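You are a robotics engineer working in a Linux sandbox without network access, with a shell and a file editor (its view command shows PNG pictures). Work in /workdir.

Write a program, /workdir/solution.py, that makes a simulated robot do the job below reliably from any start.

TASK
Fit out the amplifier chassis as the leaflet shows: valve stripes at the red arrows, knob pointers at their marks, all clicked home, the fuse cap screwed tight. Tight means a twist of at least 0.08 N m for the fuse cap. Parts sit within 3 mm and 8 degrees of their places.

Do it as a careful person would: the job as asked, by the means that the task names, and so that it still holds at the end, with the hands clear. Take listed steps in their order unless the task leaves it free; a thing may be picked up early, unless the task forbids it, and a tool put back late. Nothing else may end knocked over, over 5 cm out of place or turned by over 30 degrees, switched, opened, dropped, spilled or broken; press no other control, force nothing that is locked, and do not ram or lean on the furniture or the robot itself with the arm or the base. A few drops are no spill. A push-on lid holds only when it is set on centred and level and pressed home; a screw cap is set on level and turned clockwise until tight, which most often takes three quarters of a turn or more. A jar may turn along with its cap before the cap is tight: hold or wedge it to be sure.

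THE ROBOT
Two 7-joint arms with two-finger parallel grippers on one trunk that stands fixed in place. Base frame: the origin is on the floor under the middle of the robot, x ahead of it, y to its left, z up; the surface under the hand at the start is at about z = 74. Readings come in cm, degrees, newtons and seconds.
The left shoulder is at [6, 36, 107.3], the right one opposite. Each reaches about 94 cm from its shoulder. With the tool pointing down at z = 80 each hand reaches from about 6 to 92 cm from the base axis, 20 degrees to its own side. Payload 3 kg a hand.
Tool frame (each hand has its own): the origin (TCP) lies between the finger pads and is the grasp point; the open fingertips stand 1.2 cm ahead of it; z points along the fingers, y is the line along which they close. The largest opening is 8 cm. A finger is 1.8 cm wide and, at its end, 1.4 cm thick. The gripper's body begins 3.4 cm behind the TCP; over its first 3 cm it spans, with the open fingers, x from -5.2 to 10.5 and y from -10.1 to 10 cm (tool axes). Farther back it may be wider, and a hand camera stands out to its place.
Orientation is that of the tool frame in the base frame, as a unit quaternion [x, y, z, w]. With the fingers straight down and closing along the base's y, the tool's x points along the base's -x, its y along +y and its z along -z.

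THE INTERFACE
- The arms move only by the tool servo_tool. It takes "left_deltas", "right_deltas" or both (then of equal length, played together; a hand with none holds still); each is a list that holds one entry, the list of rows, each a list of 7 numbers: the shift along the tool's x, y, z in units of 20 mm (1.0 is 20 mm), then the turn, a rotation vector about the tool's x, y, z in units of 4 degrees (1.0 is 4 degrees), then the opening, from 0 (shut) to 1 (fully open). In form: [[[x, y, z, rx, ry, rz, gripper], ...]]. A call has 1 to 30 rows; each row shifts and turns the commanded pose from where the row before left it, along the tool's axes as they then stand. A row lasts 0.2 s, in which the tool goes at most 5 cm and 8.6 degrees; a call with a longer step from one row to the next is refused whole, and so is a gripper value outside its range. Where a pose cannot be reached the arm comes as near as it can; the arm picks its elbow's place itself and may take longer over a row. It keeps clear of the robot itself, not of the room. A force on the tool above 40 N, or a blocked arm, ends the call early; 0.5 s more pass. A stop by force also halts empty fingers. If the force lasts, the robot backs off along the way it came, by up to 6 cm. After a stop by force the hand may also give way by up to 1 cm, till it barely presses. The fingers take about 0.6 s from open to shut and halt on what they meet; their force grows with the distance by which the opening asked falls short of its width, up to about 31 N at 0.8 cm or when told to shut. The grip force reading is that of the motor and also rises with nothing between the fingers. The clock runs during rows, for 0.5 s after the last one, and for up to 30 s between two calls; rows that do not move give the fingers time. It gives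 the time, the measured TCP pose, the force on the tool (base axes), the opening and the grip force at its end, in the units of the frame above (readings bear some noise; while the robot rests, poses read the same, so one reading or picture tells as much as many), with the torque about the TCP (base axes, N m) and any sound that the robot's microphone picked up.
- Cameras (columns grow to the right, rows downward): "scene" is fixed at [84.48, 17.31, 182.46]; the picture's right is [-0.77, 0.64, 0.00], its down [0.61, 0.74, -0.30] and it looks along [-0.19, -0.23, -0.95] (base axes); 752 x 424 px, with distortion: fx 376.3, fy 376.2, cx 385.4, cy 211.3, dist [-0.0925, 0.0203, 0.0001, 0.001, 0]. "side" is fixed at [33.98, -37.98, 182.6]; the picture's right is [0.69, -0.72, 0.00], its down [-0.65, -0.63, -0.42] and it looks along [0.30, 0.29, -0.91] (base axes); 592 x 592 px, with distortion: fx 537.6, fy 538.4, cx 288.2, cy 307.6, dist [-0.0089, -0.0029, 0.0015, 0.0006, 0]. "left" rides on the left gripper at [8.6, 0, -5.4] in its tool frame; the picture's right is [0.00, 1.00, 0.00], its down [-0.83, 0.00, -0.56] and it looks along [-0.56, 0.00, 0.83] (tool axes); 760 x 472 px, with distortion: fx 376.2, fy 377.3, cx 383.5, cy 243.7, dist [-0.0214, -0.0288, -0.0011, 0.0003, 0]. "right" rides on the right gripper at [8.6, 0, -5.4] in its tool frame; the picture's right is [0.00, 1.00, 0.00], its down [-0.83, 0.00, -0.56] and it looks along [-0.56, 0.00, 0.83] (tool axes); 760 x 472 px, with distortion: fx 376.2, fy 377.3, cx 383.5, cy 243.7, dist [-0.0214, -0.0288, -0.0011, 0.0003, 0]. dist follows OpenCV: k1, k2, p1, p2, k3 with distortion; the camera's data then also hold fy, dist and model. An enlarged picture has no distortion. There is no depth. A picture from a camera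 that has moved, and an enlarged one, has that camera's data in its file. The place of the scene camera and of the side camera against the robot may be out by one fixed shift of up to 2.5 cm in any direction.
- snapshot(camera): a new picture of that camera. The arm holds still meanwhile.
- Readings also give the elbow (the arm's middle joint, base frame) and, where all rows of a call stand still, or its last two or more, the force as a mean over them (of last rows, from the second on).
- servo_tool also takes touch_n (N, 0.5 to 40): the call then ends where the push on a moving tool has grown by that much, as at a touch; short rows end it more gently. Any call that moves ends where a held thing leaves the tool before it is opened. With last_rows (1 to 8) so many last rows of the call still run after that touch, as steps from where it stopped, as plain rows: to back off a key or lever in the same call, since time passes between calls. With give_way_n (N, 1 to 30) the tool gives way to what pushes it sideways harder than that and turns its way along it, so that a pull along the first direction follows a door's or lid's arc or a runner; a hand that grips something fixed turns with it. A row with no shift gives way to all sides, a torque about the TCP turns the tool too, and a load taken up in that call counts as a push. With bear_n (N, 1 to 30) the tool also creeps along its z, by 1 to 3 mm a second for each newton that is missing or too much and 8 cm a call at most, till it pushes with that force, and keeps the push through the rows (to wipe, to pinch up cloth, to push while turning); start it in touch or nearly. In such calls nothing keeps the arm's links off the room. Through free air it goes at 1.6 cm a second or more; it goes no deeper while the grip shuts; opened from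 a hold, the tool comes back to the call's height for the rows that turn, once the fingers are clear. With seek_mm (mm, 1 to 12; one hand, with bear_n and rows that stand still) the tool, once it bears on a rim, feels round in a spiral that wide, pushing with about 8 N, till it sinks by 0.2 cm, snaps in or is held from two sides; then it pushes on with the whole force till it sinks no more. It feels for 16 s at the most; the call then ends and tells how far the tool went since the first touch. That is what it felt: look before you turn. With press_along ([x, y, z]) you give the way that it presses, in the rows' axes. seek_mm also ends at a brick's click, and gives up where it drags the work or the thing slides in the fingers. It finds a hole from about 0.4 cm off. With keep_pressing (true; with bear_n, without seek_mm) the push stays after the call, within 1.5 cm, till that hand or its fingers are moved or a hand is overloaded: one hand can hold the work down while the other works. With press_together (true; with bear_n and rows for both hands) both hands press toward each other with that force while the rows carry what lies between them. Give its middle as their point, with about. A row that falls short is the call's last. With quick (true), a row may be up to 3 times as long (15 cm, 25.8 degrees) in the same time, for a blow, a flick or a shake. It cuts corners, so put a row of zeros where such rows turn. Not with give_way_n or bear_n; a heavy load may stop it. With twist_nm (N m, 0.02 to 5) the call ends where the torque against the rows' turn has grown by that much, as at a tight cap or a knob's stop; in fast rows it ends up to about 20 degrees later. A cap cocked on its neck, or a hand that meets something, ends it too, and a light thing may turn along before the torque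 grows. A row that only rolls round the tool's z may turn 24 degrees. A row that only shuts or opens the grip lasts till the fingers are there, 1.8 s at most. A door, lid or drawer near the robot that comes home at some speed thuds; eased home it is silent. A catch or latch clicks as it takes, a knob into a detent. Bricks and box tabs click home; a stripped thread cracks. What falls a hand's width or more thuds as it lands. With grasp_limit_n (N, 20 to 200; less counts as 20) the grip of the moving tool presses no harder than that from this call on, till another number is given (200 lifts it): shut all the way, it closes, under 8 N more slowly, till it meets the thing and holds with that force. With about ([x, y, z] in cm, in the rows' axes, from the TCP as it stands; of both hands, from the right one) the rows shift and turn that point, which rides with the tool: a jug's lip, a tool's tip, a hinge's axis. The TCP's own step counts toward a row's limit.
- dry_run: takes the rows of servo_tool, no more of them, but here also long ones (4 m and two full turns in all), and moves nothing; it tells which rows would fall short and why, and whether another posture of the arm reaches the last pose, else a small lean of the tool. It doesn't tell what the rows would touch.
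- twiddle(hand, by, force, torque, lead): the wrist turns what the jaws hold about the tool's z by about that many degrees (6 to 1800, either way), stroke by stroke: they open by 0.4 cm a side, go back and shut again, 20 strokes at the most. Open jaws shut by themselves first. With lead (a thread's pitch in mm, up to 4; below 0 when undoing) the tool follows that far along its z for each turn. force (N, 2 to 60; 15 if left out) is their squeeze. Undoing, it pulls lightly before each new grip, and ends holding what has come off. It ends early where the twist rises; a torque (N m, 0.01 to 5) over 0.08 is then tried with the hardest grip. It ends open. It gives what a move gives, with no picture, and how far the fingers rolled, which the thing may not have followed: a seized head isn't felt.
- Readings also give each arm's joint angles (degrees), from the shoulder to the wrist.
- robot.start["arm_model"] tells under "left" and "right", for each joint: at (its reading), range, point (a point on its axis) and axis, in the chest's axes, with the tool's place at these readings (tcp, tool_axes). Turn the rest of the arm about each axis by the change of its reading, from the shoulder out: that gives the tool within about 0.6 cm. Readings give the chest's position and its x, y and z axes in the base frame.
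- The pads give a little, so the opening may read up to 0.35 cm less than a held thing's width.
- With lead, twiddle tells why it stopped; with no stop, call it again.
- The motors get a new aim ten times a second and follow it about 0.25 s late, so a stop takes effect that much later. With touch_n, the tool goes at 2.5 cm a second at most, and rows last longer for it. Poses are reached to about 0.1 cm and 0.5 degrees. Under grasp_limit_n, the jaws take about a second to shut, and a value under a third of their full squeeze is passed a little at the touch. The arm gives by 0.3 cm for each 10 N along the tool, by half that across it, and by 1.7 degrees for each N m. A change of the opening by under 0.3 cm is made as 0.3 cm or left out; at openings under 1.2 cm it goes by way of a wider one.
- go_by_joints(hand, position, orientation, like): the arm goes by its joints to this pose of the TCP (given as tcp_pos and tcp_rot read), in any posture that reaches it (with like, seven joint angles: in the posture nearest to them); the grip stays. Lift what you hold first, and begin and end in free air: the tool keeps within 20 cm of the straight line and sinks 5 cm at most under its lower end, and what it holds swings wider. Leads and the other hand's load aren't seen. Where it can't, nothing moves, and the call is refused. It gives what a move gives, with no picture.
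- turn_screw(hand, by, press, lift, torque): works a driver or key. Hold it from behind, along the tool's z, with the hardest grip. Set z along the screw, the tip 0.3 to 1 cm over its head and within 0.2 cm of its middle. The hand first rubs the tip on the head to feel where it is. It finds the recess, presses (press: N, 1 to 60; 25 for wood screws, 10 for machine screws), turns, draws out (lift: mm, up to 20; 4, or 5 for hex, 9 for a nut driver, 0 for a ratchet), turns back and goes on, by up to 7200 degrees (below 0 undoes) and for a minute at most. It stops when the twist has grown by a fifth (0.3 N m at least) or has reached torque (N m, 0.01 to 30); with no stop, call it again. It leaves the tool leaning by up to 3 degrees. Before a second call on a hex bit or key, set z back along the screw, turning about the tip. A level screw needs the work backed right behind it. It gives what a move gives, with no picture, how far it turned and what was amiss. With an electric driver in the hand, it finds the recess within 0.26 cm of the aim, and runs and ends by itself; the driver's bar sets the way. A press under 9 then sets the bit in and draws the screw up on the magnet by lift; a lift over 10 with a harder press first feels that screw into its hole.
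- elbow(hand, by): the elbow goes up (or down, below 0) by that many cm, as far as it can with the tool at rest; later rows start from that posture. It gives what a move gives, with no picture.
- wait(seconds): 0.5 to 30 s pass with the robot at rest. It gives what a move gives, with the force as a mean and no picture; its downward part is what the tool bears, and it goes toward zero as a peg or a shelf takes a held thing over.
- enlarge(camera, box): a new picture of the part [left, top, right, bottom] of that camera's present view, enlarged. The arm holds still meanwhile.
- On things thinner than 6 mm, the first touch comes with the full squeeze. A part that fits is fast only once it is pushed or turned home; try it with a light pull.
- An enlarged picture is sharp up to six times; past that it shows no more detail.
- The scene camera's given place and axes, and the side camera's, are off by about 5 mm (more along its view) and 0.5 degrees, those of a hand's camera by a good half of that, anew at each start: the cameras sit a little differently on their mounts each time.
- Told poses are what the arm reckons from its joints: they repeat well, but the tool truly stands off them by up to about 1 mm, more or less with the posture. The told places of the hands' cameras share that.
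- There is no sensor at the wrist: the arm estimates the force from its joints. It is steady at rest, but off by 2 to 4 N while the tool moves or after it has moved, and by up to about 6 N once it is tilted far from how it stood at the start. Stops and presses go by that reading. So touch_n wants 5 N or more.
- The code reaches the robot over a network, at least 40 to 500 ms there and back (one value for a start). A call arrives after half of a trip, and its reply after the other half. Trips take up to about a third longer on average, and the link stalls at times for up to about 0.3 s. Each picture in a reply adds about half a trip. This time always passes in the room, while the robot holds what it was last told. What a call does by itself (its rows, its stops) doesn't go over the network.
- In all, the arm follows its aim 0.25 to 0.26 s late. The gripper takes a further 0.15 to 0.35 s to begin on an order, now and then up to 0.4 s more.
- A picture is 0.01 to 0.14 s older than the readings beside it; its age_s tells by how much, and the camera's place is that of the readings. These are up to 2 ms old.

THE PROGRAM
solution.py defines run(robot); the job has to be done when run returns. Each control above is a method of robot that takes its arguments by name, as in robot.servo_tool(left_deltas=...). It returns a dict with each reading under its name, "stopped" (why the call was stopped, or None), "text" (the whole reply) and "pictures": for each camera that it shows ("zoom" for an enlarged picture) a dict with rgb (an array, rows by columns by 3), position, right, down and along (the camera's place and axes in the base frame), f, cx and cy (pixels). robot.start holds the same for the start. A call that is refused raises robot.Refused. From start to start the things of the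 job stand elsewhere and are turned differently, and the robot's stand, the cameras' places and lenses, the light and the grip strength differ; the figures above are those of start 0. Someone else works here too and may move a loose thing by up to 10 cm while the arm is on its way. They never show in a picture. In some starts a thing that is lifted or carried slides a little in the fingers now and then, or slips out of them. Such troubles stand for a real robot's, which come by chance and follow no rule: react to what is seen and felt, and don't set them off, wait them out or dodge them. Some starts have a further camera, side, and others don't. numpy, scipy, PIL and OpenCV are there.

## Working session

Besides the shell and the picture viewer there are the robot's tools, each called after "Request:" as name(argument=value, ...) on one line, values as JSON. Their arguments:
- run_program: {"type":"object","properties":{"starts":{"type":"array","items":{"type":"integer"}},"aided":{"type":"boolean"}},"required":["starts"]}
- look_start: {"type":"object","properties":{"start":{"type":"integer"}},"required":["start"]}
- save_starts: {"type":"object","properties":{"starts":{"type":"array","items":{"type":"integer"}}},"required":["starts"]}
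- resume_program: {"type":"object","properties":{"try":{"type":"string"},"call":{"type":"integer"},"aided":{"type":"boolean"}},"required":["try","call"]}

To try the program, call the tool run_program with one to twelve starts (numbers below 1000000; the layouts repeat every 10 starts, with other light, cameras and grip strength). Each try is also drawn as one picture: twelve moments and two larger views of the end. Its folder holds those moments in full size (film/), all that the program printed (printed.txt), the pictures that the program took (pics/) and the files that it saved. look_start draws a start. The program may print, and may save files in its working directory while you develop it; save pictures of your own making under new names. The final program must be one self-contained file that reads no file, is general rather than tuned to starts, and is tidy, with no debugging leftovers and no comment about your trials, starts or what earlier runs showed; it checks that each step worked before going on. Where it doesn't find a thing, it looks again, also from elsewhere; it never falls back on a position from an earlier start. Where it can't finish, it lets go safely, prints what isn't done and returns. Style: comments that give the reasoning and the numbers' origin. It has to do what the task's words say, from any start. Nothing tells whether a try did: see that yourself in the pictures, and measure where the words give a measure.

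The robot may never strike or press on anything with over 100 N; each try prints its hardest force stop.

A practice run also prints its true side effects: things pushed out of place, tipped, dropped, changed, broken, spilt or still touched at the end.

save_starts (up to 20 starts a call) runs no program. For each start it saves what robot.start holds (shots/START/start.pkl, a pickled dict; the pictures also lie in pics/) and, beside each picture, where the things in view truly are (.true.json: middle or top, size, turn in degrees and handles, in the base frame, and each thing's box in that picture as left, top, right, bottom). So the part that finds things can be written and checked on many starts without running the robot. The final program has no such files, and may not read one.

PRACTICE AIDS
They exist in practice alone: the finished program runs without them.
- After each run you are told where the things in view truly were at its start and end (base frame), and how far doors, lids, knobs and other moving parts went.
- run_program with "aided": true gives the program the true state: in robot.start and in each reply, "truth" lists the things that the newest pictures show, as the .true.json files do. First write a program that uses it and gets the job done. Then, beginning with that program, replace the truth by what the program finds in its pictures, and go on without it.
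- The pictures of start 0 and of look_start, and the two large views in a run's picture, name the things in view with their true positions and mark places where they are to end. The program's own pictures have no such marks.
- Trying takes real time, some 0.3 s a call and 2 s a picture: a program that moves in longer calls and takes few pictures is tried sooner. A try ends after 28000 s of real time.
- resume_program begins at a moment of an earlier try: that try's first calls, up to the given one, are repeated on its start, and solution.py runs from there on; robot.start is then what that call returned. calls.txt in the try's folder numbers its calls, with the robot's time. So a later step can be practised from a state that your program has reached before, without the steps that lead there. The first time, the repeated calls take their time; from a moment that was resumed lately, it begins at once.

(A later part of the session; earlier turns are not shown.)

View /workdir/pics/a.png

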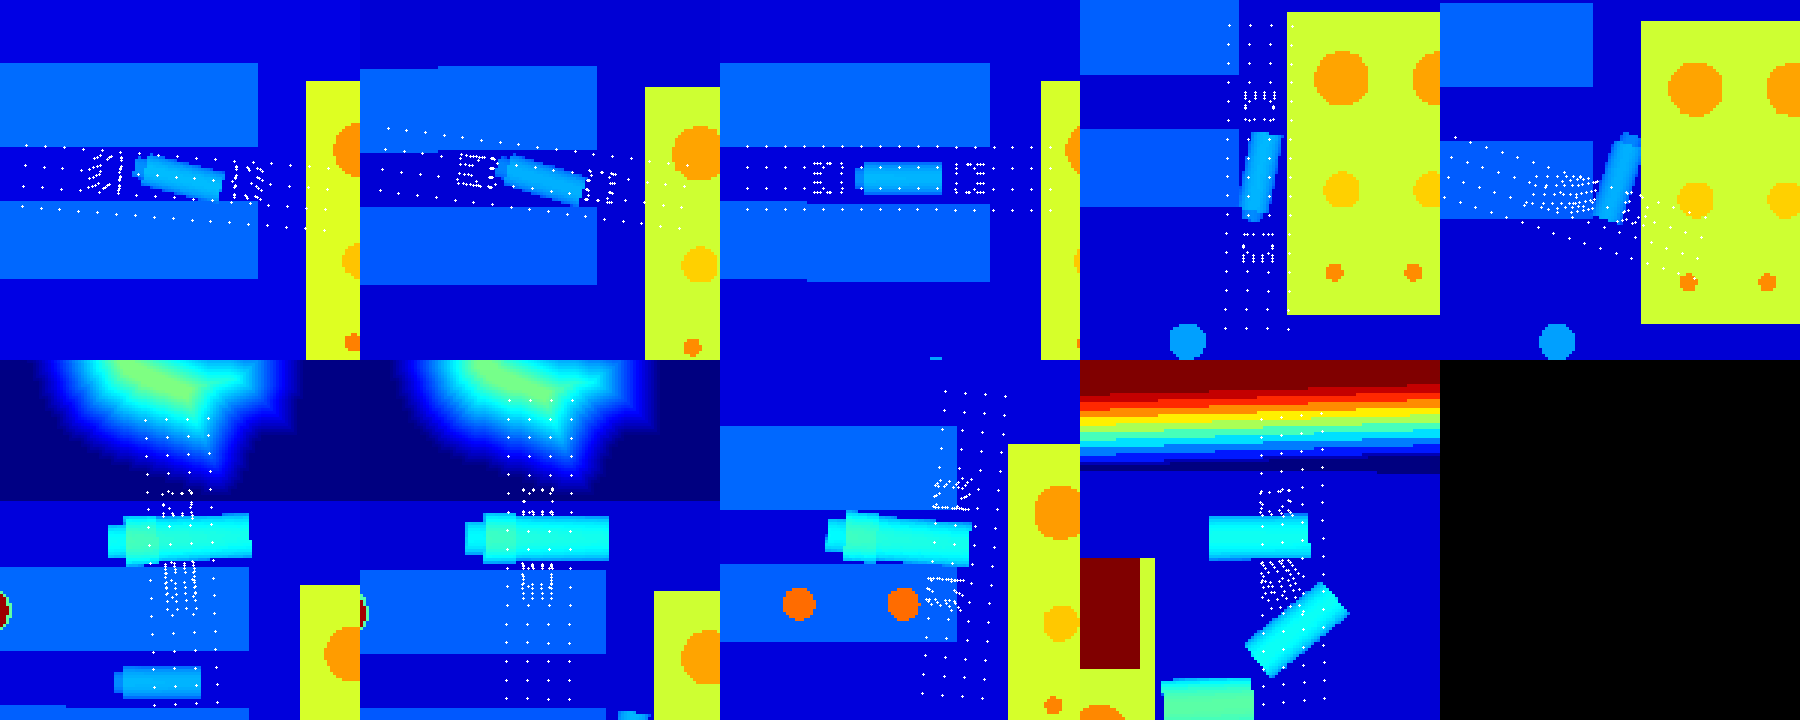

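```bash
cd /workdir; ls; ls src dev; wc -l src/*.py; cat src/10_base.py src/20_shapes.py
```

```text
dev
pics
runs
shots
solution.py
src
start0
tools_show.py
dev:
arm0.py
base.py
cal0.py
ch.pkl
ch2.pkl
ch3.pkl
collect.py
data.py
env.py
inst.pkl
io_.py
look.py
m_ch.py
m_ch2.py
m_ch3.py
m_f.py
m_p.py
meas.py
mont.py
plan_t.py
prof.py
prof2.py
prof3.py
t.py
t2.py
world0.pkl
world1.pkl
world11.pkl
world14.pkl
world17.pkl
world2.pkl
world3.pkl
world4.pkl
world5.pkl
world6.pkl
world7.pkl
world8.pkl
world9.pkl

src:
10_base.py
20_shapes.py
25_things.py
30_view.py
40_bench.py
50_arm.py
60_plan.py
   98 src/10_base.py
  124 src/20_shapes.py
  150 src/25_things.py
  225 src/30_view.py
  338 src/40_bench.py
  156 src/50_arm.py
  220 src/60_plan.py
 1311 total
"""Fit out the valve amplifier chassis.

Lengths are in cm, angles in degrees, forces in N.  A pose is a 4 x 4 matrix in the base frame.
"""
import itertools
from dataclasses import dataclass
from functools import cached_property, lru_cache

import cv2
import numpy as np
from scipy import linalg, ndimage, sparse
from scipy.spatial.transform import Rotation

# ---------------------------------------------------------------------------------------------
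# Geometry (most helpers take stacks of vectors or poses as well as single ones)
# ---------------------------------------------------------------------------------------------

UP = np.array([0.0, 0.0, 1.0])
DOWN = np.diag([-1.0, 1.0, -1.0])  # tool axes with the fingers down, closing along the base's y


def norm(v):
    return np.linalg.norm(v, axis=-1)


def unit(v):
    return v / np.maximum(norm(v), 1e-9)[..., None]


def dot(a, b):
    return np.sum(a * b, axis=-1)


def wrap(degrees):
    return (degrees + 180.0) % 360.0 - 180.0


def heading(degrees):
    """The level unit vector at this angle from the base's x."""
    angle = np.radians(degrees)
    return np.stack([np.cos(angle), np.sin(angle), np.zeros_like(angle)], axis=-1)


def bearing(v):
    return np.degrees(np.arctan2(v[..., 1], v[..., 0]))


def angle_between(a, b):
    return np.degrees(np.arccos(np.clip(dot(unit(a), unit(b)), -1.0, 1.0)))


def turn(vector):
    """The rotation matrix of a rotation vector in degrees."""
    vector = np.asarray(vector, float)
    matrices = Rotation.from_rotvec(vector.reshape(-1, 3), degrees=True).as_matrix()
    return matrices.reshape(vector.shape + (3,))


def yawed(degrees):
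    return turn(np.multiply.outer(degrees, UP))


def swing(a, b):
    """The rotation vector of the shortest turn from direction a to direction b."""
    axis = np.cross(a, b) + [1e-7, 0.0, 0.0]  # opposite directions need some axis too
    return unit(axis) * angle_between(a, b)[..., None]


def frame(axes=np.eye(3), place=np.zeros(3)):
    axes, place = np.asarray(axes, float), np.asarray(place, float)
    pose = np.zeros(np.broadcast_shapes(axes.shape[:-2], place.shape[:-1]) + (4, 4))
    pose[..., :3, :3], pose[..., :3, 3], pose[..., 3, 3] = axes, place, 1.0
    return pose


def place_of(pose):
    return pose[..., :3, 3]


def axis_of(pose):
    return pose[..., :3, 2]


def shifted(pose, by):
    return frame(pose[..., :3, :3], place_of(pose) + by)


def carry(pose, points):
    """Points given in a pose's own frame, in the frame that the pose is given in."""
    return np.asarray(points) @ np.swapaxes(pose[..., :3, :3], -1, -2) + place_of(pose)[..., None, :]


def grid(*axes):
    return np.stack(np.meshgrid(*axes, indexing="ij"), axis=-1).reshape(-1, len(axes)).astype(float)


def corners(x, y, z):
    return grid(x, y, z)


# ---------------------------------------------------------------------------------------------
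# Shapes.  Each one tells which edges and which coloured patches an eye at a given place sees.
# ---------------------------------------------------------------------------------------------

# Colours as (hue, its tolerance, least and most saturation, least and most lightness).  Hue and
# saturation are the angle and length of (log R/G, log B/G) after white balance; lightness is the
# log of the brightness over that of the surroundings.  The limits hold nine tenths of each paint.
PAINTS = {"red": (0, 22, 0.35, 9, -9, 9), "orange": (-48, 15, 0.55, 9, -9, 9), "yellow": (-80, 15, 0.4, 9, -9, 9),
          "green": (-150, 25, 0.35, 9, -9, 9), "blue": (130, 17, 0.36, 9, -9, 9), "mat": (143, 18, 0.14, 0.4, -9, 9),
          "wood": (-57, 16, 0.24, 0.55, -9, 9), "grey": (0, 999, -9, 0.25, -9, 9), "dark": (0, 999, -9, 0.5, -9, -0.3),
          "cream": (0, 999, -9, 0.18, 0.2, 9), "mirror": (0, 999, -9, 0.42, -9, 9)}
COLOURS = list(PAINTS)


def circle(x, y, z, radius, count=16):
    """Points on a level circle, each with the direction of the edge there."""
    angles = (np.arange(count) + 0.5) * 360.0 / count
    return np.c_[[x, y, z] + radius * heading(angles), heading(angles + 90.0)]


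def line(a, b, count=12):
    a, b = np.asarray(a, float), np.asarray(b, float)
    shares = (np.arange(count)[:, None] + 0.5) / count
    return np.c_[a + shares * (b - a), np.tile(unit(b - a), (count, 1))]


def rectangle(x, y, z, spacing=1.0):
    loop = [(x[0], y[0], z), (x[1], y[0], z), (x[1], y[1], z), (x[0], y[1], z)]
    return np.concatenate([line(a, b, max(3, int(norm(np.subtract(a, b)) / spacing)))
                           for a, b in zip(loop, loop[1:] + loop[:1])])


class Flat:
    """A thing whose edges stay where they are for any eye above it."""

    def __init__(self, edges, paint=()):
        self.wire = np.concatenate(edges)
        self.length = 2 * norm(self.wire[:, :3]).max()
        self.colours = np.array([COLOURS.index(colour) for colour, spots in paint for _ in spots], int)
        self.spots = np.array([spot for _, spots in paint for spot in spots], float).reshape(-1, 3)

    def edges(self, eyes):
        wire = np.broadcast_to(self.wire, (len(eyes),) + self.wire.shape)
        return wire[..., :3], wire[..., 3:], np.ones(wire.shape[:2])

    def patches(self, eyes):
        spots = np.broadcast_to(self.spots, (len(eyes),) + self.spots.shape)
        return spots, self.colours, np.ones(spots.shape[:2])


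class Turned:
    """A body of revolution.  Its frame is at its middle, with z towards the end that goes up.

    Heights are given from its foot.  solids and glass: (from, to, radius) of opaque and of clear
    cylinders; rings: (height, radius) of visible circles; dome: (height, radius) of the base of a
    round top; paint: (colour, from, to, radius) of a wall, or of a face where from equals to.
    """

    def __init__(self, length, solids, rings, paint, glass=(), dome=None):
        self.length, self.dome = length, dome
        self.solids = list(solids)
        if dome:  # the cylinder inside the dome stands for it where it hides things
            self.solids.append((dome[0], (dome[0] + length) / 2, 0.86 * dome[1]))
        self.walls = np.array([(z, r, min(1.0, (z1 - z0) / 2.0)) for z0, z1, r in [*solids, *glass]
                               for z in np.linspace(z0, z1, 2 * int(3 + z1 - z0) + 1)[1::2]])
        self.rings = np.concatenate([circle(0, 0, z, r) for z, r in rings])
        spots = []
        for colour, z0, z1, r in paint:
            if z0 == z1:
                outward = UP if z0 > length / 2 else -UP
                spots += [(COLOURS.index(colour), *(r * side + z0 * UP), *outward, r * r)
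                          for side in heading(np.array([45.0, 135.0, 225.0, 315.0]))]
            else:
                spots += [(COLOURS.index(colour), *(r * side + z * UP), *side, r * (z1 - z0) / 4)
                          for side in heading(np.array([-45.0, 0.0, 45.0])) for z in np.linspace(z0, z1, 7)[1::2]]
        self.spots = np.array(spots)

    def _facing(self, eyes):
        """Work in a frame at the foot that is spun so that the eye lies over its +x."""
        eye = np.c_[norm(eyes[:, :2]), np.zeros(len(eyes)), eyes[:, 2] + self.length / 2]
        return eye[:, None], frame(yawed(bearing(eyes)), -UP * self.length / 2)

    def _in_sight(self, points, eye):
        """False where the line from a point to the eye runs through one of the solids."""
        ray = eye - points
        rise = np.where(np.abs(ray[..., 2]) < 1e-6, 1e-6, ray[..., 2])
        nearest = -dot(points[..., :2], ray[..., :2]) / np.maximum(dot(ray[..., :2], ray[..., :2]), 1e-9)
        clear = np.ones(ray.shape[:-1], bool)
        for z0, z1, radius in self.solids:
            a, b = (z0 + 0.02 - points[..., 2]) / rise, (z1 - 0.02 - points[..., 2]) / rise
            enter, leave = np.maximum(np.minimum(a, b), 0.0), np.maximum(a, b)
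            share = np.clip(nearest, enter, np.maximum(enter, leave))[..., None]
            clear &= (leave <= enter) | (norm((points + share * ray)[..., :2]) > radius - 0.02)
        return clear

    def edges(self, eyes):
        eye, spun = self._facing(eyes)
        z, r, share = self.walls.T
        grazing = np.degrees(np.arccos(np.minimum(r / np.maximum(eye[..., 0], 1e-6), 1.0)))
        foreshortened = share * unit(eye)[..., 0] * (grazing > 0)
        pieces = [(r[:, None] * heading(side * grazing) + np.outer(z, UP), UP, foreshortened) for side in (-1, 1)]
        pieces.append((self.rings[:, :3], self.rings[:, 3:], np.ones((len(eyes), len(self.rings)))))
        if self.dome:
            # Squeezed along z the dome is part of a unit sphere, whose outline is a circle.
            base, radius = self.dome
            stretch = np.array([radius, radius, self.length - base])
            sight = (eye - base * UP) / stretch
            far = norm(sight)[..., None]
            side = np.array([0.0, 1.0, 0.0])
            over = np.cross(sight / far, side)
            cos, sin = heading(np.linspace(20.0, 160.0, 8)).T[:2, :, None]
            rim = sight / far ** 2 + np.sqrt(1 - far ** -2.0) * (cos * side + sin * over)
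            pieces.append((rim * stretch + base * UP, unit((cos * over - sin * side) * stretch), rim[..., 2] > 0))
        points, tangents = (np.concatenate([np.broadcast_to(p[k], p[2].shape + (3,)) for p in pieces], 1) for k in (0, 1))
        weights = np.concatenate([p[2] for p in pieces], 1) * self._in_sight(points, eye)
        return carry(spun, points), tangents @ np.swapaxes(spun[:, :3, :3], 1, 2), weights

    def patches(self, eyes):
        eye, spun = self._facing(eyes)
        points, outward, area = self.spots[:, 1:4], self.spots[:, 4:7], self.spots[:, 7]
        weights = area * np.maximum(dot(unit(eye - points), outward), 0.0) * self._in_sight(points, eye)
        return carry(spun, points), self.spots[:, 0].astype(int), weights
```

```bash
cd /workdir; cat src/25_things.py
```

```text
# ---------------------------------------------------------------------------------------------
# The things of the job.  Their sizes were measured in close pictures from the hands' cameras.
# ---------------------------------------------------------------------------------------------

@dataclass(eq=False)
class Kind:
    name: str
    shape: Turned
    body: tuple              # (from, to, radius) of the stretches of its hull, from the foot up
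    stations: tuple          # heights on its axis at which the fingers may take it
    sunk: float = 0.0        # how deep its foot lies under the top of the holder that it comes in
    mark: str = ""           # "stripe" or "pointer"; that lies on the +x side of the part's frame
    ink: int = 1             # 1 for a light mark, -1 for a dark one
    topsy: bool = False      # whether it can stand on its head

    @property
    def length(self):
        return self.shape.length

    @property
    def radius(self):
        return max(radius for _, _, radius in self.body)

    @cached_property
    def skin(self):
        """Points all over its hull, closer together than the cells of a height map."""
        hoops = [(z, radius) for z0, z1, radius in self.body for z in np.linspace(z0, z1, 2 + int((z1 - z0) / 0.12))]
        hoops += [(z, r) for z0, z1, radius in self.body for z in (z0, z1) for r in np.arange(0.0, radius, 0.12)]
        return np.concatenate([circle(0, 0, z - self.length / 2, radius, 80)[:, :3] for z, radius in hoops])

    def foot(self, pose):
        return place_of(pose) - self.length / 2 * axis_of(pose)

    def hull(self, pose):
        """Points on hoops around it."""
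        rims = [circle(0, 0, z - self.length / 2, radius, 12)[:, :3]
                for z0, z1, radius in self.body for z in np.linspace(z0, z1, 2 + int((z1 - z0) / 1.5))]
        return carry(pose, np.concatenate(rims))


def large_valve(name, length, colour):
    low, high = 3.1 + np.multiply([0.197, 0.745], length - 3.1)  # the mica discs at the ends of its anode
    dome = length - 0.58
    shape = Turned(length, solids=[(1.21, 3.09, 1.58), (low, high, 0.86)], glass=[(3.14, dome, 1.36)], dome=(dome, 1.36),
                   rings=[(1.21, 1.58), (3.09, 1.58), (3.14, 1.36), (low, 1.25), (high, 1.25), (dome, 1.36)],
                   paint=[(colour, 1.21, 3.09, 1.58)])
    return Kind(name, shape, ((0.0, 1.2, 1.0), (1.2, 3.1, 1.58), (3.1, length, 1.38)),
                stations=(length - 1.5, length - 2.5, length / 2), sunk=0.9, mark="stripe")


def knob(name, colour, length=1.8, radius=1.13, bore=0.35, **more):
    shape = Turned(length, solids=[(0.0, length - 0.45, radius), (length - 0.45, length - 0.03, radius - 0.04)],
                   rings=[(0.0, bore), (0.0, radius), (length - 0.45, radius), (length - 0.03, radius - 0.04)],
                   paint=[(colour, length, length, 0.7), (colour.replace("cream", "grey"), 0.0, length - 0.2, radius)])
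    return Kind(name, shape, ((0.0, length, radius),), stations=(length - 0.7, length - 0.3), topsy=True, **more)


OUTPUT_VALVE = large_valve("output valve", 9.3, "dark")
RECTIFIER = large_valve("rectifier valve", 7.7, "orange")
SMALL_VALVE = Kind("small valve",
                   Turned(5.7, solids=[(1.75, 4.46, 0.62)], glass=[(0.7, 5.3, 0.96)], dome=(5.3, 0.96),
                          rings=[(1.75, 0.9), (4.46, 0.9), (5.3, 0.96)], paint=[("mirror", 1.9, 4.3, 0.62)]),
                   ((0.0, 0.7, 0.6), (0.7, 5.7, 0.98)), stations=(4.5, 3.7, 2.9), sunk=0.7)
CAN = Kind("screening can",
           Turned(6.5, solids=[(0.0, 6.5, 1.38)], paint=[("mirror", 0.5, 6.0, 1.38), ("mirror", 6.5, 6.5, 0.95)],
                  rings=[(0.0, 1.38), (0.0, 1.17), (6.17, 1.38), (6.5, 1.37), (6.5, 0.49)]),
           ((0.0, 6.5, 1.39),), stations=(5.3, 4.3, 3.3), topsy=True)
CAPACITOR = Kind("filter capacitor",
                 Turned(5.8, solids=[(0.06, 5.55, 1.74)], rings=[(0.06, 1.74), (4.64, 1.74), (5.15, 1.74), (5.8, 1.35)],
                        paint=[("blue", 0.3, 4.4, 1.74), ("yellow", 4.8, 5.0, 1.74)]),
                 ((0.0, 5.8, 1.75),), stations=(4.6, 3.8, 2.9), topsy=True)
FUSE = Kind("fuse",
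            Turned(3.2, solids=[(2.7, 3.2, 0.3)], glass=[(1.3, 2.7, 0.28)],  # what shows over its block
                   rings=[(2.7, 0.3), (3.2, 0.3)], paint=[("mirror", 2.7, 3.2, 0.3)]),
            ((0.0, 3.2, 0.3),), stations=(3.0,), sunk=1.2)
FUSE_CAP = knob("fuse cap", "dark", length=2.15, radius=1.17, bore=0.8)
KNOBS = [knob(f"{name} knob", colour, mark="pointer", ink=ink) for name, colour, ink in
         [("red", "red", 1), ("blue", "blue", 1), ("green", "green", 1), ("yellow", "yellow", -1), ("white", "cream", -1)]]


@dataclass(eq=False)
class Seat:
    kind: Kind
    spot: tuple              # on the chassis' top, in the chassis' frame
    mouth: float             # height over the top at which the part's foot first meets something
    depth: float             # height of its foot over the top when it is home
    facing: float = None     # where its mark has to point, from the chassis' x

    def pose(self, chassis, foot=None, spin=None):
        """The part's pose when home, or with its foot at another height or with another spin."""
        height = (self.depth if foot is None else foot) + self.kind.length / 2
        return chassis @ frame(yawed((self.facing or 0.0) if spin is None else spin), [*self.spot, height])


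# The chassis' frame is at the middle of its top, with x from the knobs to the large valves.
LARGE_SOCKETS = [(5.6, 12.5), (5.6, 6.0), (5.6, -0.5)]
SMALL_SOCKETS = [(-1.8, 12.5), (-1.8, 6.5), (-1.8, 0.5)]
CLAMPS = [(-1.8, -5.8), (-1.8, -12.4)]
SHAFTS = [(-7.3, 13.0 - 5.3 * k) for k in range(5)]
HOLDER = (-7.6, -13.5)
FITTINGS = [(LARGE_SOCKETS, 1.75, 1.25), (SMALL_SOCKETS, 1.15, 0.85), (CLAMPS, 2.15, 1.5), (SHAFTS, 0.5, 1.45),
            ([HOLDER], 0.8, 2.2)]  # with their radii and heights
TRANSFORMER = ((2.8, 10.0), (-15.0, -6.5), (0.0, 6.1))

# The leaflet's steps, in its order.  Stripes face the arrows in front of the sockets; the knobs'
# marks lie behind them.
SEATS = [*(Seat(kind, spot, 1.24, 0.35, 180.0) for kind, spot in zip((OUTPUT_VALVE, OUTPUT_VALVE, RECTIFIER), LARGE_SOCKETS)),
         *(Seat(SMALL_VALVE, spot, 0.84, 0.35) for spot in SMALL_SOCKETS),
         *(Seat(CAN, spot, 6.05, 0.15) for spot in SMALL_SOCKETS),
         *(Seat(CAPACITOR, spot, 1.5, 0.1) for spot in CLAMPS),
         Seat(FUSE, HOLDER, 2.2, 0.1), Seat(FUSE_CAP, HOLDER, 3.3, 1.52),
         *(Seat(kind, spot, 1.42, 0.4, 0.0) for kind, spot in zip(KNOBS, SHAFTS))]

CHASSIS = Flat([*(circle(*spot, 0.07, r) for spot in SHAFTS for r in (1.569, 1.248)),
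                *(circle(*spot, 1.31, r) for spot in LARGE_SOCKETS for r in (1.686, 0.957)),
                *(circle(*spot, 0.91, r) for spot in SMALL_SOCKETS for r in (1.109, 0.647)),
                *(circle(*spot, 1.56, r) for spot in CLAMPS for r in (2.084, 1.847)),
                line((-5.14, -15, 0.07), (-5.14, 15, 0.07), 20)])
CHASSIS_OUTLINE = Flat([rectangle((-10, 10), (-16, 16), 0.0), line((-5.14, -15, 0), (-5.14, 15, 0), 30),
                        *(circle(*spot, 0.0, 1.4, 8) for spot in SHAFTS),
                        *(circle(*spot, 1.24, 0.96, 8) for spot in LARGE_SOCKETS),
                        *(circle(*spot, 1.49, 1.85, 12) for spot in CLAMPS)])
CHASSIS_HEIGHT, MAT_HEIGHT, HOLDER_HEIGHT = 4.5, 0.8, 1.2


@dataclass(eq=False)
class Holder:
    """A wooden block with holes, in which parts come.  Its frame is at the middle of its top."""
    width: float
    length: float
    holes: tuple
    bore: float
    takes: tuple

    @cached_property
    def shape(self):
        x, y = self.width / 2, self.length / 2
        spots = grid([0.5 - x, x - 0.5], np.linspace(0.5 - y, y - 0.5, 8), [0.0])
        return Flat([rectangle((-x, x), (-y, y), 0.0, 0.5)], [("wood", spots)])


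HOLDERS = [Holder(5.4, 21.0, (-7.0, 0.0, 7.0), 1.1, (OUTPUT_VALVE, RECTIFIER)),
           Holder(5.0, 21.0, (-7.0, 0.0, 7.0), 0.7, (SMALL_VALVE,)),
           Holder(3.6, 3.6, (0.0,), 0.4, (FUSE,))]

# An A3 sheet that leans back by 30 degrees; its frame is on the table under the middle of its foot.
LEAFLET_CORNERS = np.array([(0.0, -21.0, 1.0), (0.0, 21.0, 1.0), (14.85, 21.0, 26.7), (14.85, -21.0, 26.7)])
LEAFLET = Flat([line(a, b, 30) for a, b in zip(LEAFLET_CORNERS, np.roll(LEAFLET_CORNERS, 1, 0))])
```

```bash
cd /workdir; cat src/30_view.py
```

```text
# ---------------------------------------------------------------------------------------------
# Pictures, and fitting shapes to them
# ---------------------------------------------------------------------------------------------

def sample(image, pixels):
    """Bilinear values of an image at an array of (column, row); zero outside it."""
    flat = np.clip(pixels.reshape(-1, 2), -9.0, 9999.0).astype(np.float32)
    padded = np.concatenate([flat, np.zeros((-len(flat) % 512 + 512, 2), np.float32)])  # remap wants a 2-d map
    values = cv2.remap(image, padded.reshape(-1, 512, 2), None, cv2.INTER_LINEAR)
    return values.reshape((-1,) + image.shape[2:])[:len(flat)].reshape(pixels.shape[:-1] + image.shape[2:])


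class View:
    """An undistorted picture from a hand's camera, with the pose it was taken from."""

    def __init__(self, picture, arm, target):
        self.arm, self.tool, self.rgb, self.f = arm, arm.tool, picture["rgb"], picture["f"]
        self.centre = np.array([picture["cx"], picture["cy"]]) - 0.5  # array indices name pixel middles
        self.told = frame(np.transpose([picture[k] for k in ("right", "down", "along")]), picture["position"])
        self.scale = self.f / norm(target - place_of(self.told))  # pixels per cm at the target
        self.clear = np.zeros(self.rgb.shape[:2], np.uint8)
        self.clear[3:-3, 3:-3] = 1
        # The square root evens out the grain between bright and shaded parts of a picture.
        smooth = cv2.GaussianBlur(np.sqrt(self.rgb.astype(np.float32) + 4.0), (0, 0), 0.9)
        gx, gy = (cv2.Sobel(smooth, cv2.CV_32F, dx, 1 - dx, scale=0.125) for dx in (1, 0))
        self.slopes = np.dstack([dot(gx, gx), dot(gx, gy), dot(gy, gy)])
        # Most of a picture is plain, so a low quantile of its slope measures the grain.
        self.faint = max(0.05, 3.5 * np.sqrt(np.quantile((self.slopes[..., 0] + self.slopes[..., 2])[::4, ::4], 0.3)))

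    @property
    def camera(self):
        return self.told @ self.arm.mount

    @cached_property
    def paints(self):
        """For each of the colours how well each pixel fits it, 0 to 1, at half the size."""
        small = cv2.pyrDown(self.rgb)
        around = cv2.medianBlur(cv2.resize(small.max(2), None, fx=0.25, fy=0.25, interpolation=cv2.INTER_AREA), 21)
        red, green, blue = np.log(small / self.arm.white + 8.0).astype(np.float32).transpose(2, 0, 1)
        hue, saturation = np.degrees(np.arctan2(blue - green, red - green)), np.hypot(blue - green, red - green)
        light = np.log((small.max(2) + 8.0) / (cv2.resize(around, hue.shape[::-1]) + 8.0)).astype(np.float32)
        inside = [np.minimum.reduce([(within - np.abs(wrap(hue - tone))) / 10, (saturation - pale) / 0.1,
                                     (rich - saturation) / 0.1, (light - dim) / 0.2, (bright - light) / 0.2])
                  for tone, within, pale, rich, dim, bright in PAINTS.values()]
        return np.clip(np.array(inside) + 0.5, 0.0, 1.0).astype(np.float16)

    @cached_property
    def layers(self):
        """Half-size maps for a coarse search: nearness to an edge for 8 directions, then the colours."""
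        maps, slopes = [], cv2.pyrDown(self.slopes)
        for along in heading(np.arange(8) * 22.5).astype(np.float32):
            steep = self.contrast(slopes, along) ** 2
            near = grown = steep / (steep + self.faint ** 2) * self.clear[::2, ::2]
            for step in range(1, 6):
                grown = cv2.dilate(grown, cv2.getStructuringElement(step % 2, (3, 3)))
                near = np.maximum(near, grown * (1 - step / 7))
            maps.append(near)
        return (255 * np.concatenate([maps, self.paints])).astype(np.uint8)

    def project(self, points):
        camera = self.camera
        local = (points - place_of(camera)) @ camera[:3, :3]
        return self.centre + self.f * local[..., :2] / np.maximum(local[..., 2:], 0.5)

    def shows(self, points):
        return sample(self.clear, self.project(points)) > 0

    def covers(self, poses, shape):
        """For which of these poses the shape is at least partly in the picture."""
        off = np.abs(self.project(place_of(poses)) - np.array(self.clear.shape[::-1]) / 2)
        return np.all(off < np.array(self.clear.shape[::-1]) / 2 + shape.length / 2 * self.scale, axis=-1)

    def hide(self, points):
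        """Leave out of all fits what lies behind the convex hull of these points."""
        hull = cv2.convexHull(np.clip(self.project(points), -5000, 5000).astype(np.int32))
        cv2.fillConvexPoly(self.clear, hull, 0)

    def outline(self, shape, poses):
        """The edge points of a shape at each of these poses, their directions and weights."""
        eyes = carry(np.linalg.inv(poses), [place_of(self.camera)])[:, 0]
        points, tangents, weights = shape.edges(eyes)
        return carry(poses, points), tangents @ np.swapaxes(poses[:, :3, :3], 1, 2), weights

    def coat(self, shape, poses):
        """The painted spots of a shape at each of these poses, their colours and weights."""
        eyes = carry(np.linalg.inv(poses), [place_of(self.camera)])[:, 0]
        points, colours, weights = shape.patches(eyes)
        return carry(poses, points), np.broadcast_to(colours, weights.shape), weights

    def lookup(self, maps, points, layers, weights, offsets=np.zeros((1, 3))):
        """Weighted sums of map values, and of the weights in sight, for each pose and each offset of it."""
        pose, point = np.nonzero(weights > 0)
        camera = self.camera
        x, y, z = (((points[pose, point] - place_of(camera)) @ camera[:3, :3]).T.astype(np.float32)[:, :, None]
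                   + (offsets @ camera[:3, :3]).T.astype(np.float32)[:, None])
        z = np.float32(self.f / 2) / np.maximum(z, 0.5)
        column, row = (np.clip(a * z + np.float32(c / 2 + 0.5), 0, size - 1).astype(np.int32)
                       for a, c, size in zip((x, y), self.centre, maps.shape[:0:-1]))
        pixel = row * maps.shape[2] + column
        seen = np.ascontiguousarray(self.clear[::2, ::2]).take(pixel).astype(np.float32)
        values = maps.take(pixel + (layers[pose, point] * maps[0].size)[:, None]) * seen
        summing = sparse.csr_matrix((weights[pose, point], (pose, np.arange(len(pose)))), (len(points), len(pose)))
        return np.array([summing @ values, summing @ seen])

    @staticmethod
    def contrast(slopes, along):
        """How steeply the colour changes across a direction; nil for edges 35 degrees off it."""
        x, y = along[..., 0], along[..., 1]
        lengthwise = slopes[..., 0] * x * x + 2 * slopes[..., 1] * x * y + slopes[..., 2] * y * y
        return np.sqrt(np.maximum(slopes[..., 0] + slopes[..., 2] - 3 * lengthwise, 0.0))

    def match(self, points, tangents, reach):
        """For each edge point the likeliest edge in the picture within reach.

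        Gives the direction in which the point would have to move, how far, and a strength 0 to 1.
        """
        across = unit(np.cross(tangents, points - place_of(self.camera)))
        here = self.project(points)
        sideways = (self.project(points + 0.01 * across) - here) / 0.01
        along = unit(self.project(points + 0.01 * tangents) - here)
        count = int(np.clip(reach * self.scale, 2, 24)) + 1
        offsets = np.arange(-count, count + 1, dtype=np.float32) * reach / (count - 1)
        pixels = here[..., None, :].astype(np.float32) + offsets[:, None] * sideways[..., None, :].astype(np.float32)
        steep = self.contrast(sample(self.slopes, pixels), along[..., None, :].astype(np.float32))
        before, peak, after = steep[..., :-2], steep[..., 1:-1], steep[..., 2:]
        merit = (peak > before) * (peak >= after) * peak / (peak + 3 * self.faint) * np.exp(-(offsets[1:-1] / reach) ** 2)
        best = merit.argmax(-1)[..., None]
        before, peak, after, merit = (np.take_along_axis(a, best, -1)[..., 0] for a in (before, peak, after, merit))
        between = np.clip(0.5 * (before - after) / np.minimum(before - 2 * peak + after, -1e-6), -0.5, 0.5)
        distance = offsets[best[..., 0] + 1] + between * (offsets[1] - offsets[0])
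        return across, distance, (merit > 0) * peak ** 2 / (peak ** 2 + self.faint ** 2)

    def pulls(self, shape, poses, reach):
        """What this picture says about a small move (shift, turn in radians) of each pose.

        Gives the normal equations of a robust fit, and the points and directions behind them.
        """
        points, tangents, weights = self.outline(shape, poses)
        weights = weights * self.shows(points)
        across, distance, strength = self.match(points, tangents, reach)
        levers = np.concatenate([across, np.cross(points - place_of(poses)[:, None], across)], -1)
        # Neighbouring points share their errors: count each as if it were good to 0.1 cm.
        weights = weights * strength / (1 + (distance / (0.4 * reach)) ** 2) / 0.1 ** 2
        weighted = np.swapaxes(levers * weights[..., None], 1, 2)
        return weighted @ levers, (weighted @ distance[..., None])[..., 0]


def moved(poses, step):
    return frame(turn(np.degrees(step[..., 3:])) @ poses[..., :3, :3], place_of(poses) + step[..., :3])


def doubt(shift, tilt, axes=np.eye(3)):
    """The information in a guess that is good to these cm and degrees along and about the axes."""
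    information = np.zeros((6, 6))
    information[:3, :3] = axes / np.square(np.broadcast_to(shift, 3)) @ axes.T
    information[3:, 3:] = axes / np.square(np.radians(np.broadcast_to(tilt, 3))) @ axes.T
    return information


def refine(views, shape, poses, prior, reaches=(0.5, 0.35, 0.2, 0.12, 0.12)):
    """Pull a stack of guessed poses onto the edges in the views, with a narrowing search."""
    poses, travelled = poses.copy(), np.zeros((len(poses), 6))
    prior = np.broadcast_to(prior, (len(poses), 6, 6))
    for reach in reaches:
        matrix, vector = prior.copy(), -(prior @ travelled[..., None])[..., 0]
        for view in views:
            near = view.covers(poses, shape)
            if near.any():
                more = view.pulls(shape, poses[near], reach)
                matrix[near] += more[0]
                vector[near] += more[1]
        step = np.linalg.solve(matrix, vector[..., None])[..., 0]
        poses, travelled = moved(poses, step), travelled + step
    return poses


def verdict(edges, paint, enough):
    """A score from 0 to 1 out of the (fitting, seen) sums.  What is hardly seen scores little."""
    return edges[0] / np.maximum(edges[1], enough) * (0.5 + 0.5 * (paint[0] + 0.08) / (paint[1] + 0.1))


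def sweep(views, shape, poses, offsets):
    """Coarse scores of a shape for each pose, shifted by each offset."""
    edges, paint = np.zeros((2, 2, len(poses), len(offsets)))
    whole = 1.0
    for view in views:
        points, tangents, weights = view.outline(shape, poses)
        whole = np.maximum(whole, weights.sum(1, keepdims=True))
        along = view.project(points + 0.01 * tangents) - view.project(points)
        edges += view.lookup(view.layers, points, np.rint(bearing(along) / 22.5).astype(int) % 8, weights, offsets)
        points, colours, weights = view.coat(shape, poses)
        paint += view.lookup(view.layers, points, colours + 8, weights, offsets)
    edges[0] /= 255
    paint[0] /= 255
    return verdict(edges, paint, whole * min(1.5, 0.6 * len(views) + 0.1))


def agreement(views, shape, poses, reach=0.12):
    """Fine scores of a shape at these poses."""
    edges, paint = np.zeros((2, 2, len(poses)))
    whole = np.ones(len(poses))
    for view in views:
        near = view.covers(poses, shape)
        if near.any():
            # Each picture may be out by about a millimetre against the others.
            own = refine([view], shape, poses[near], doubt(0.08, 0.5), (2 * reach, 1.2 * reach))
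            points, tangents, weights = view.outline(shape, own)
            whole[near] = np.maximum(whole[near], weights.sum(1))
            weights = weights * view.shows(points)
            edges[:, near] += [dot(weights, view.match(points, tangents, reach)[2]), weights.sum(1)]
            paint[:, near] += view.lookup(view.paints, *view.coat(shape, own))[..., 0]
    return verdict(edges, paint, whole * min(1.5, 0.6 * len(views) + 0.1))


def distinct(poses, scores, most, apart=1.0, turned=25.0, axis=2):
    """The indices of the best poses, leaving out those that are much like a better one."""
    order, chosen = np.argsort(-scores), []
    while len(order) and len(chosen) < most:
        best = poses[order[0]]
        chosen.append(order[0])
        order = order[(norm(place_of(poses[order]) - place_of(best)) > apart)
                      | (angle_between(poses[order, :3, axis], best[:3, axis]) > turned)]
    return np.array(chosen, int)
```

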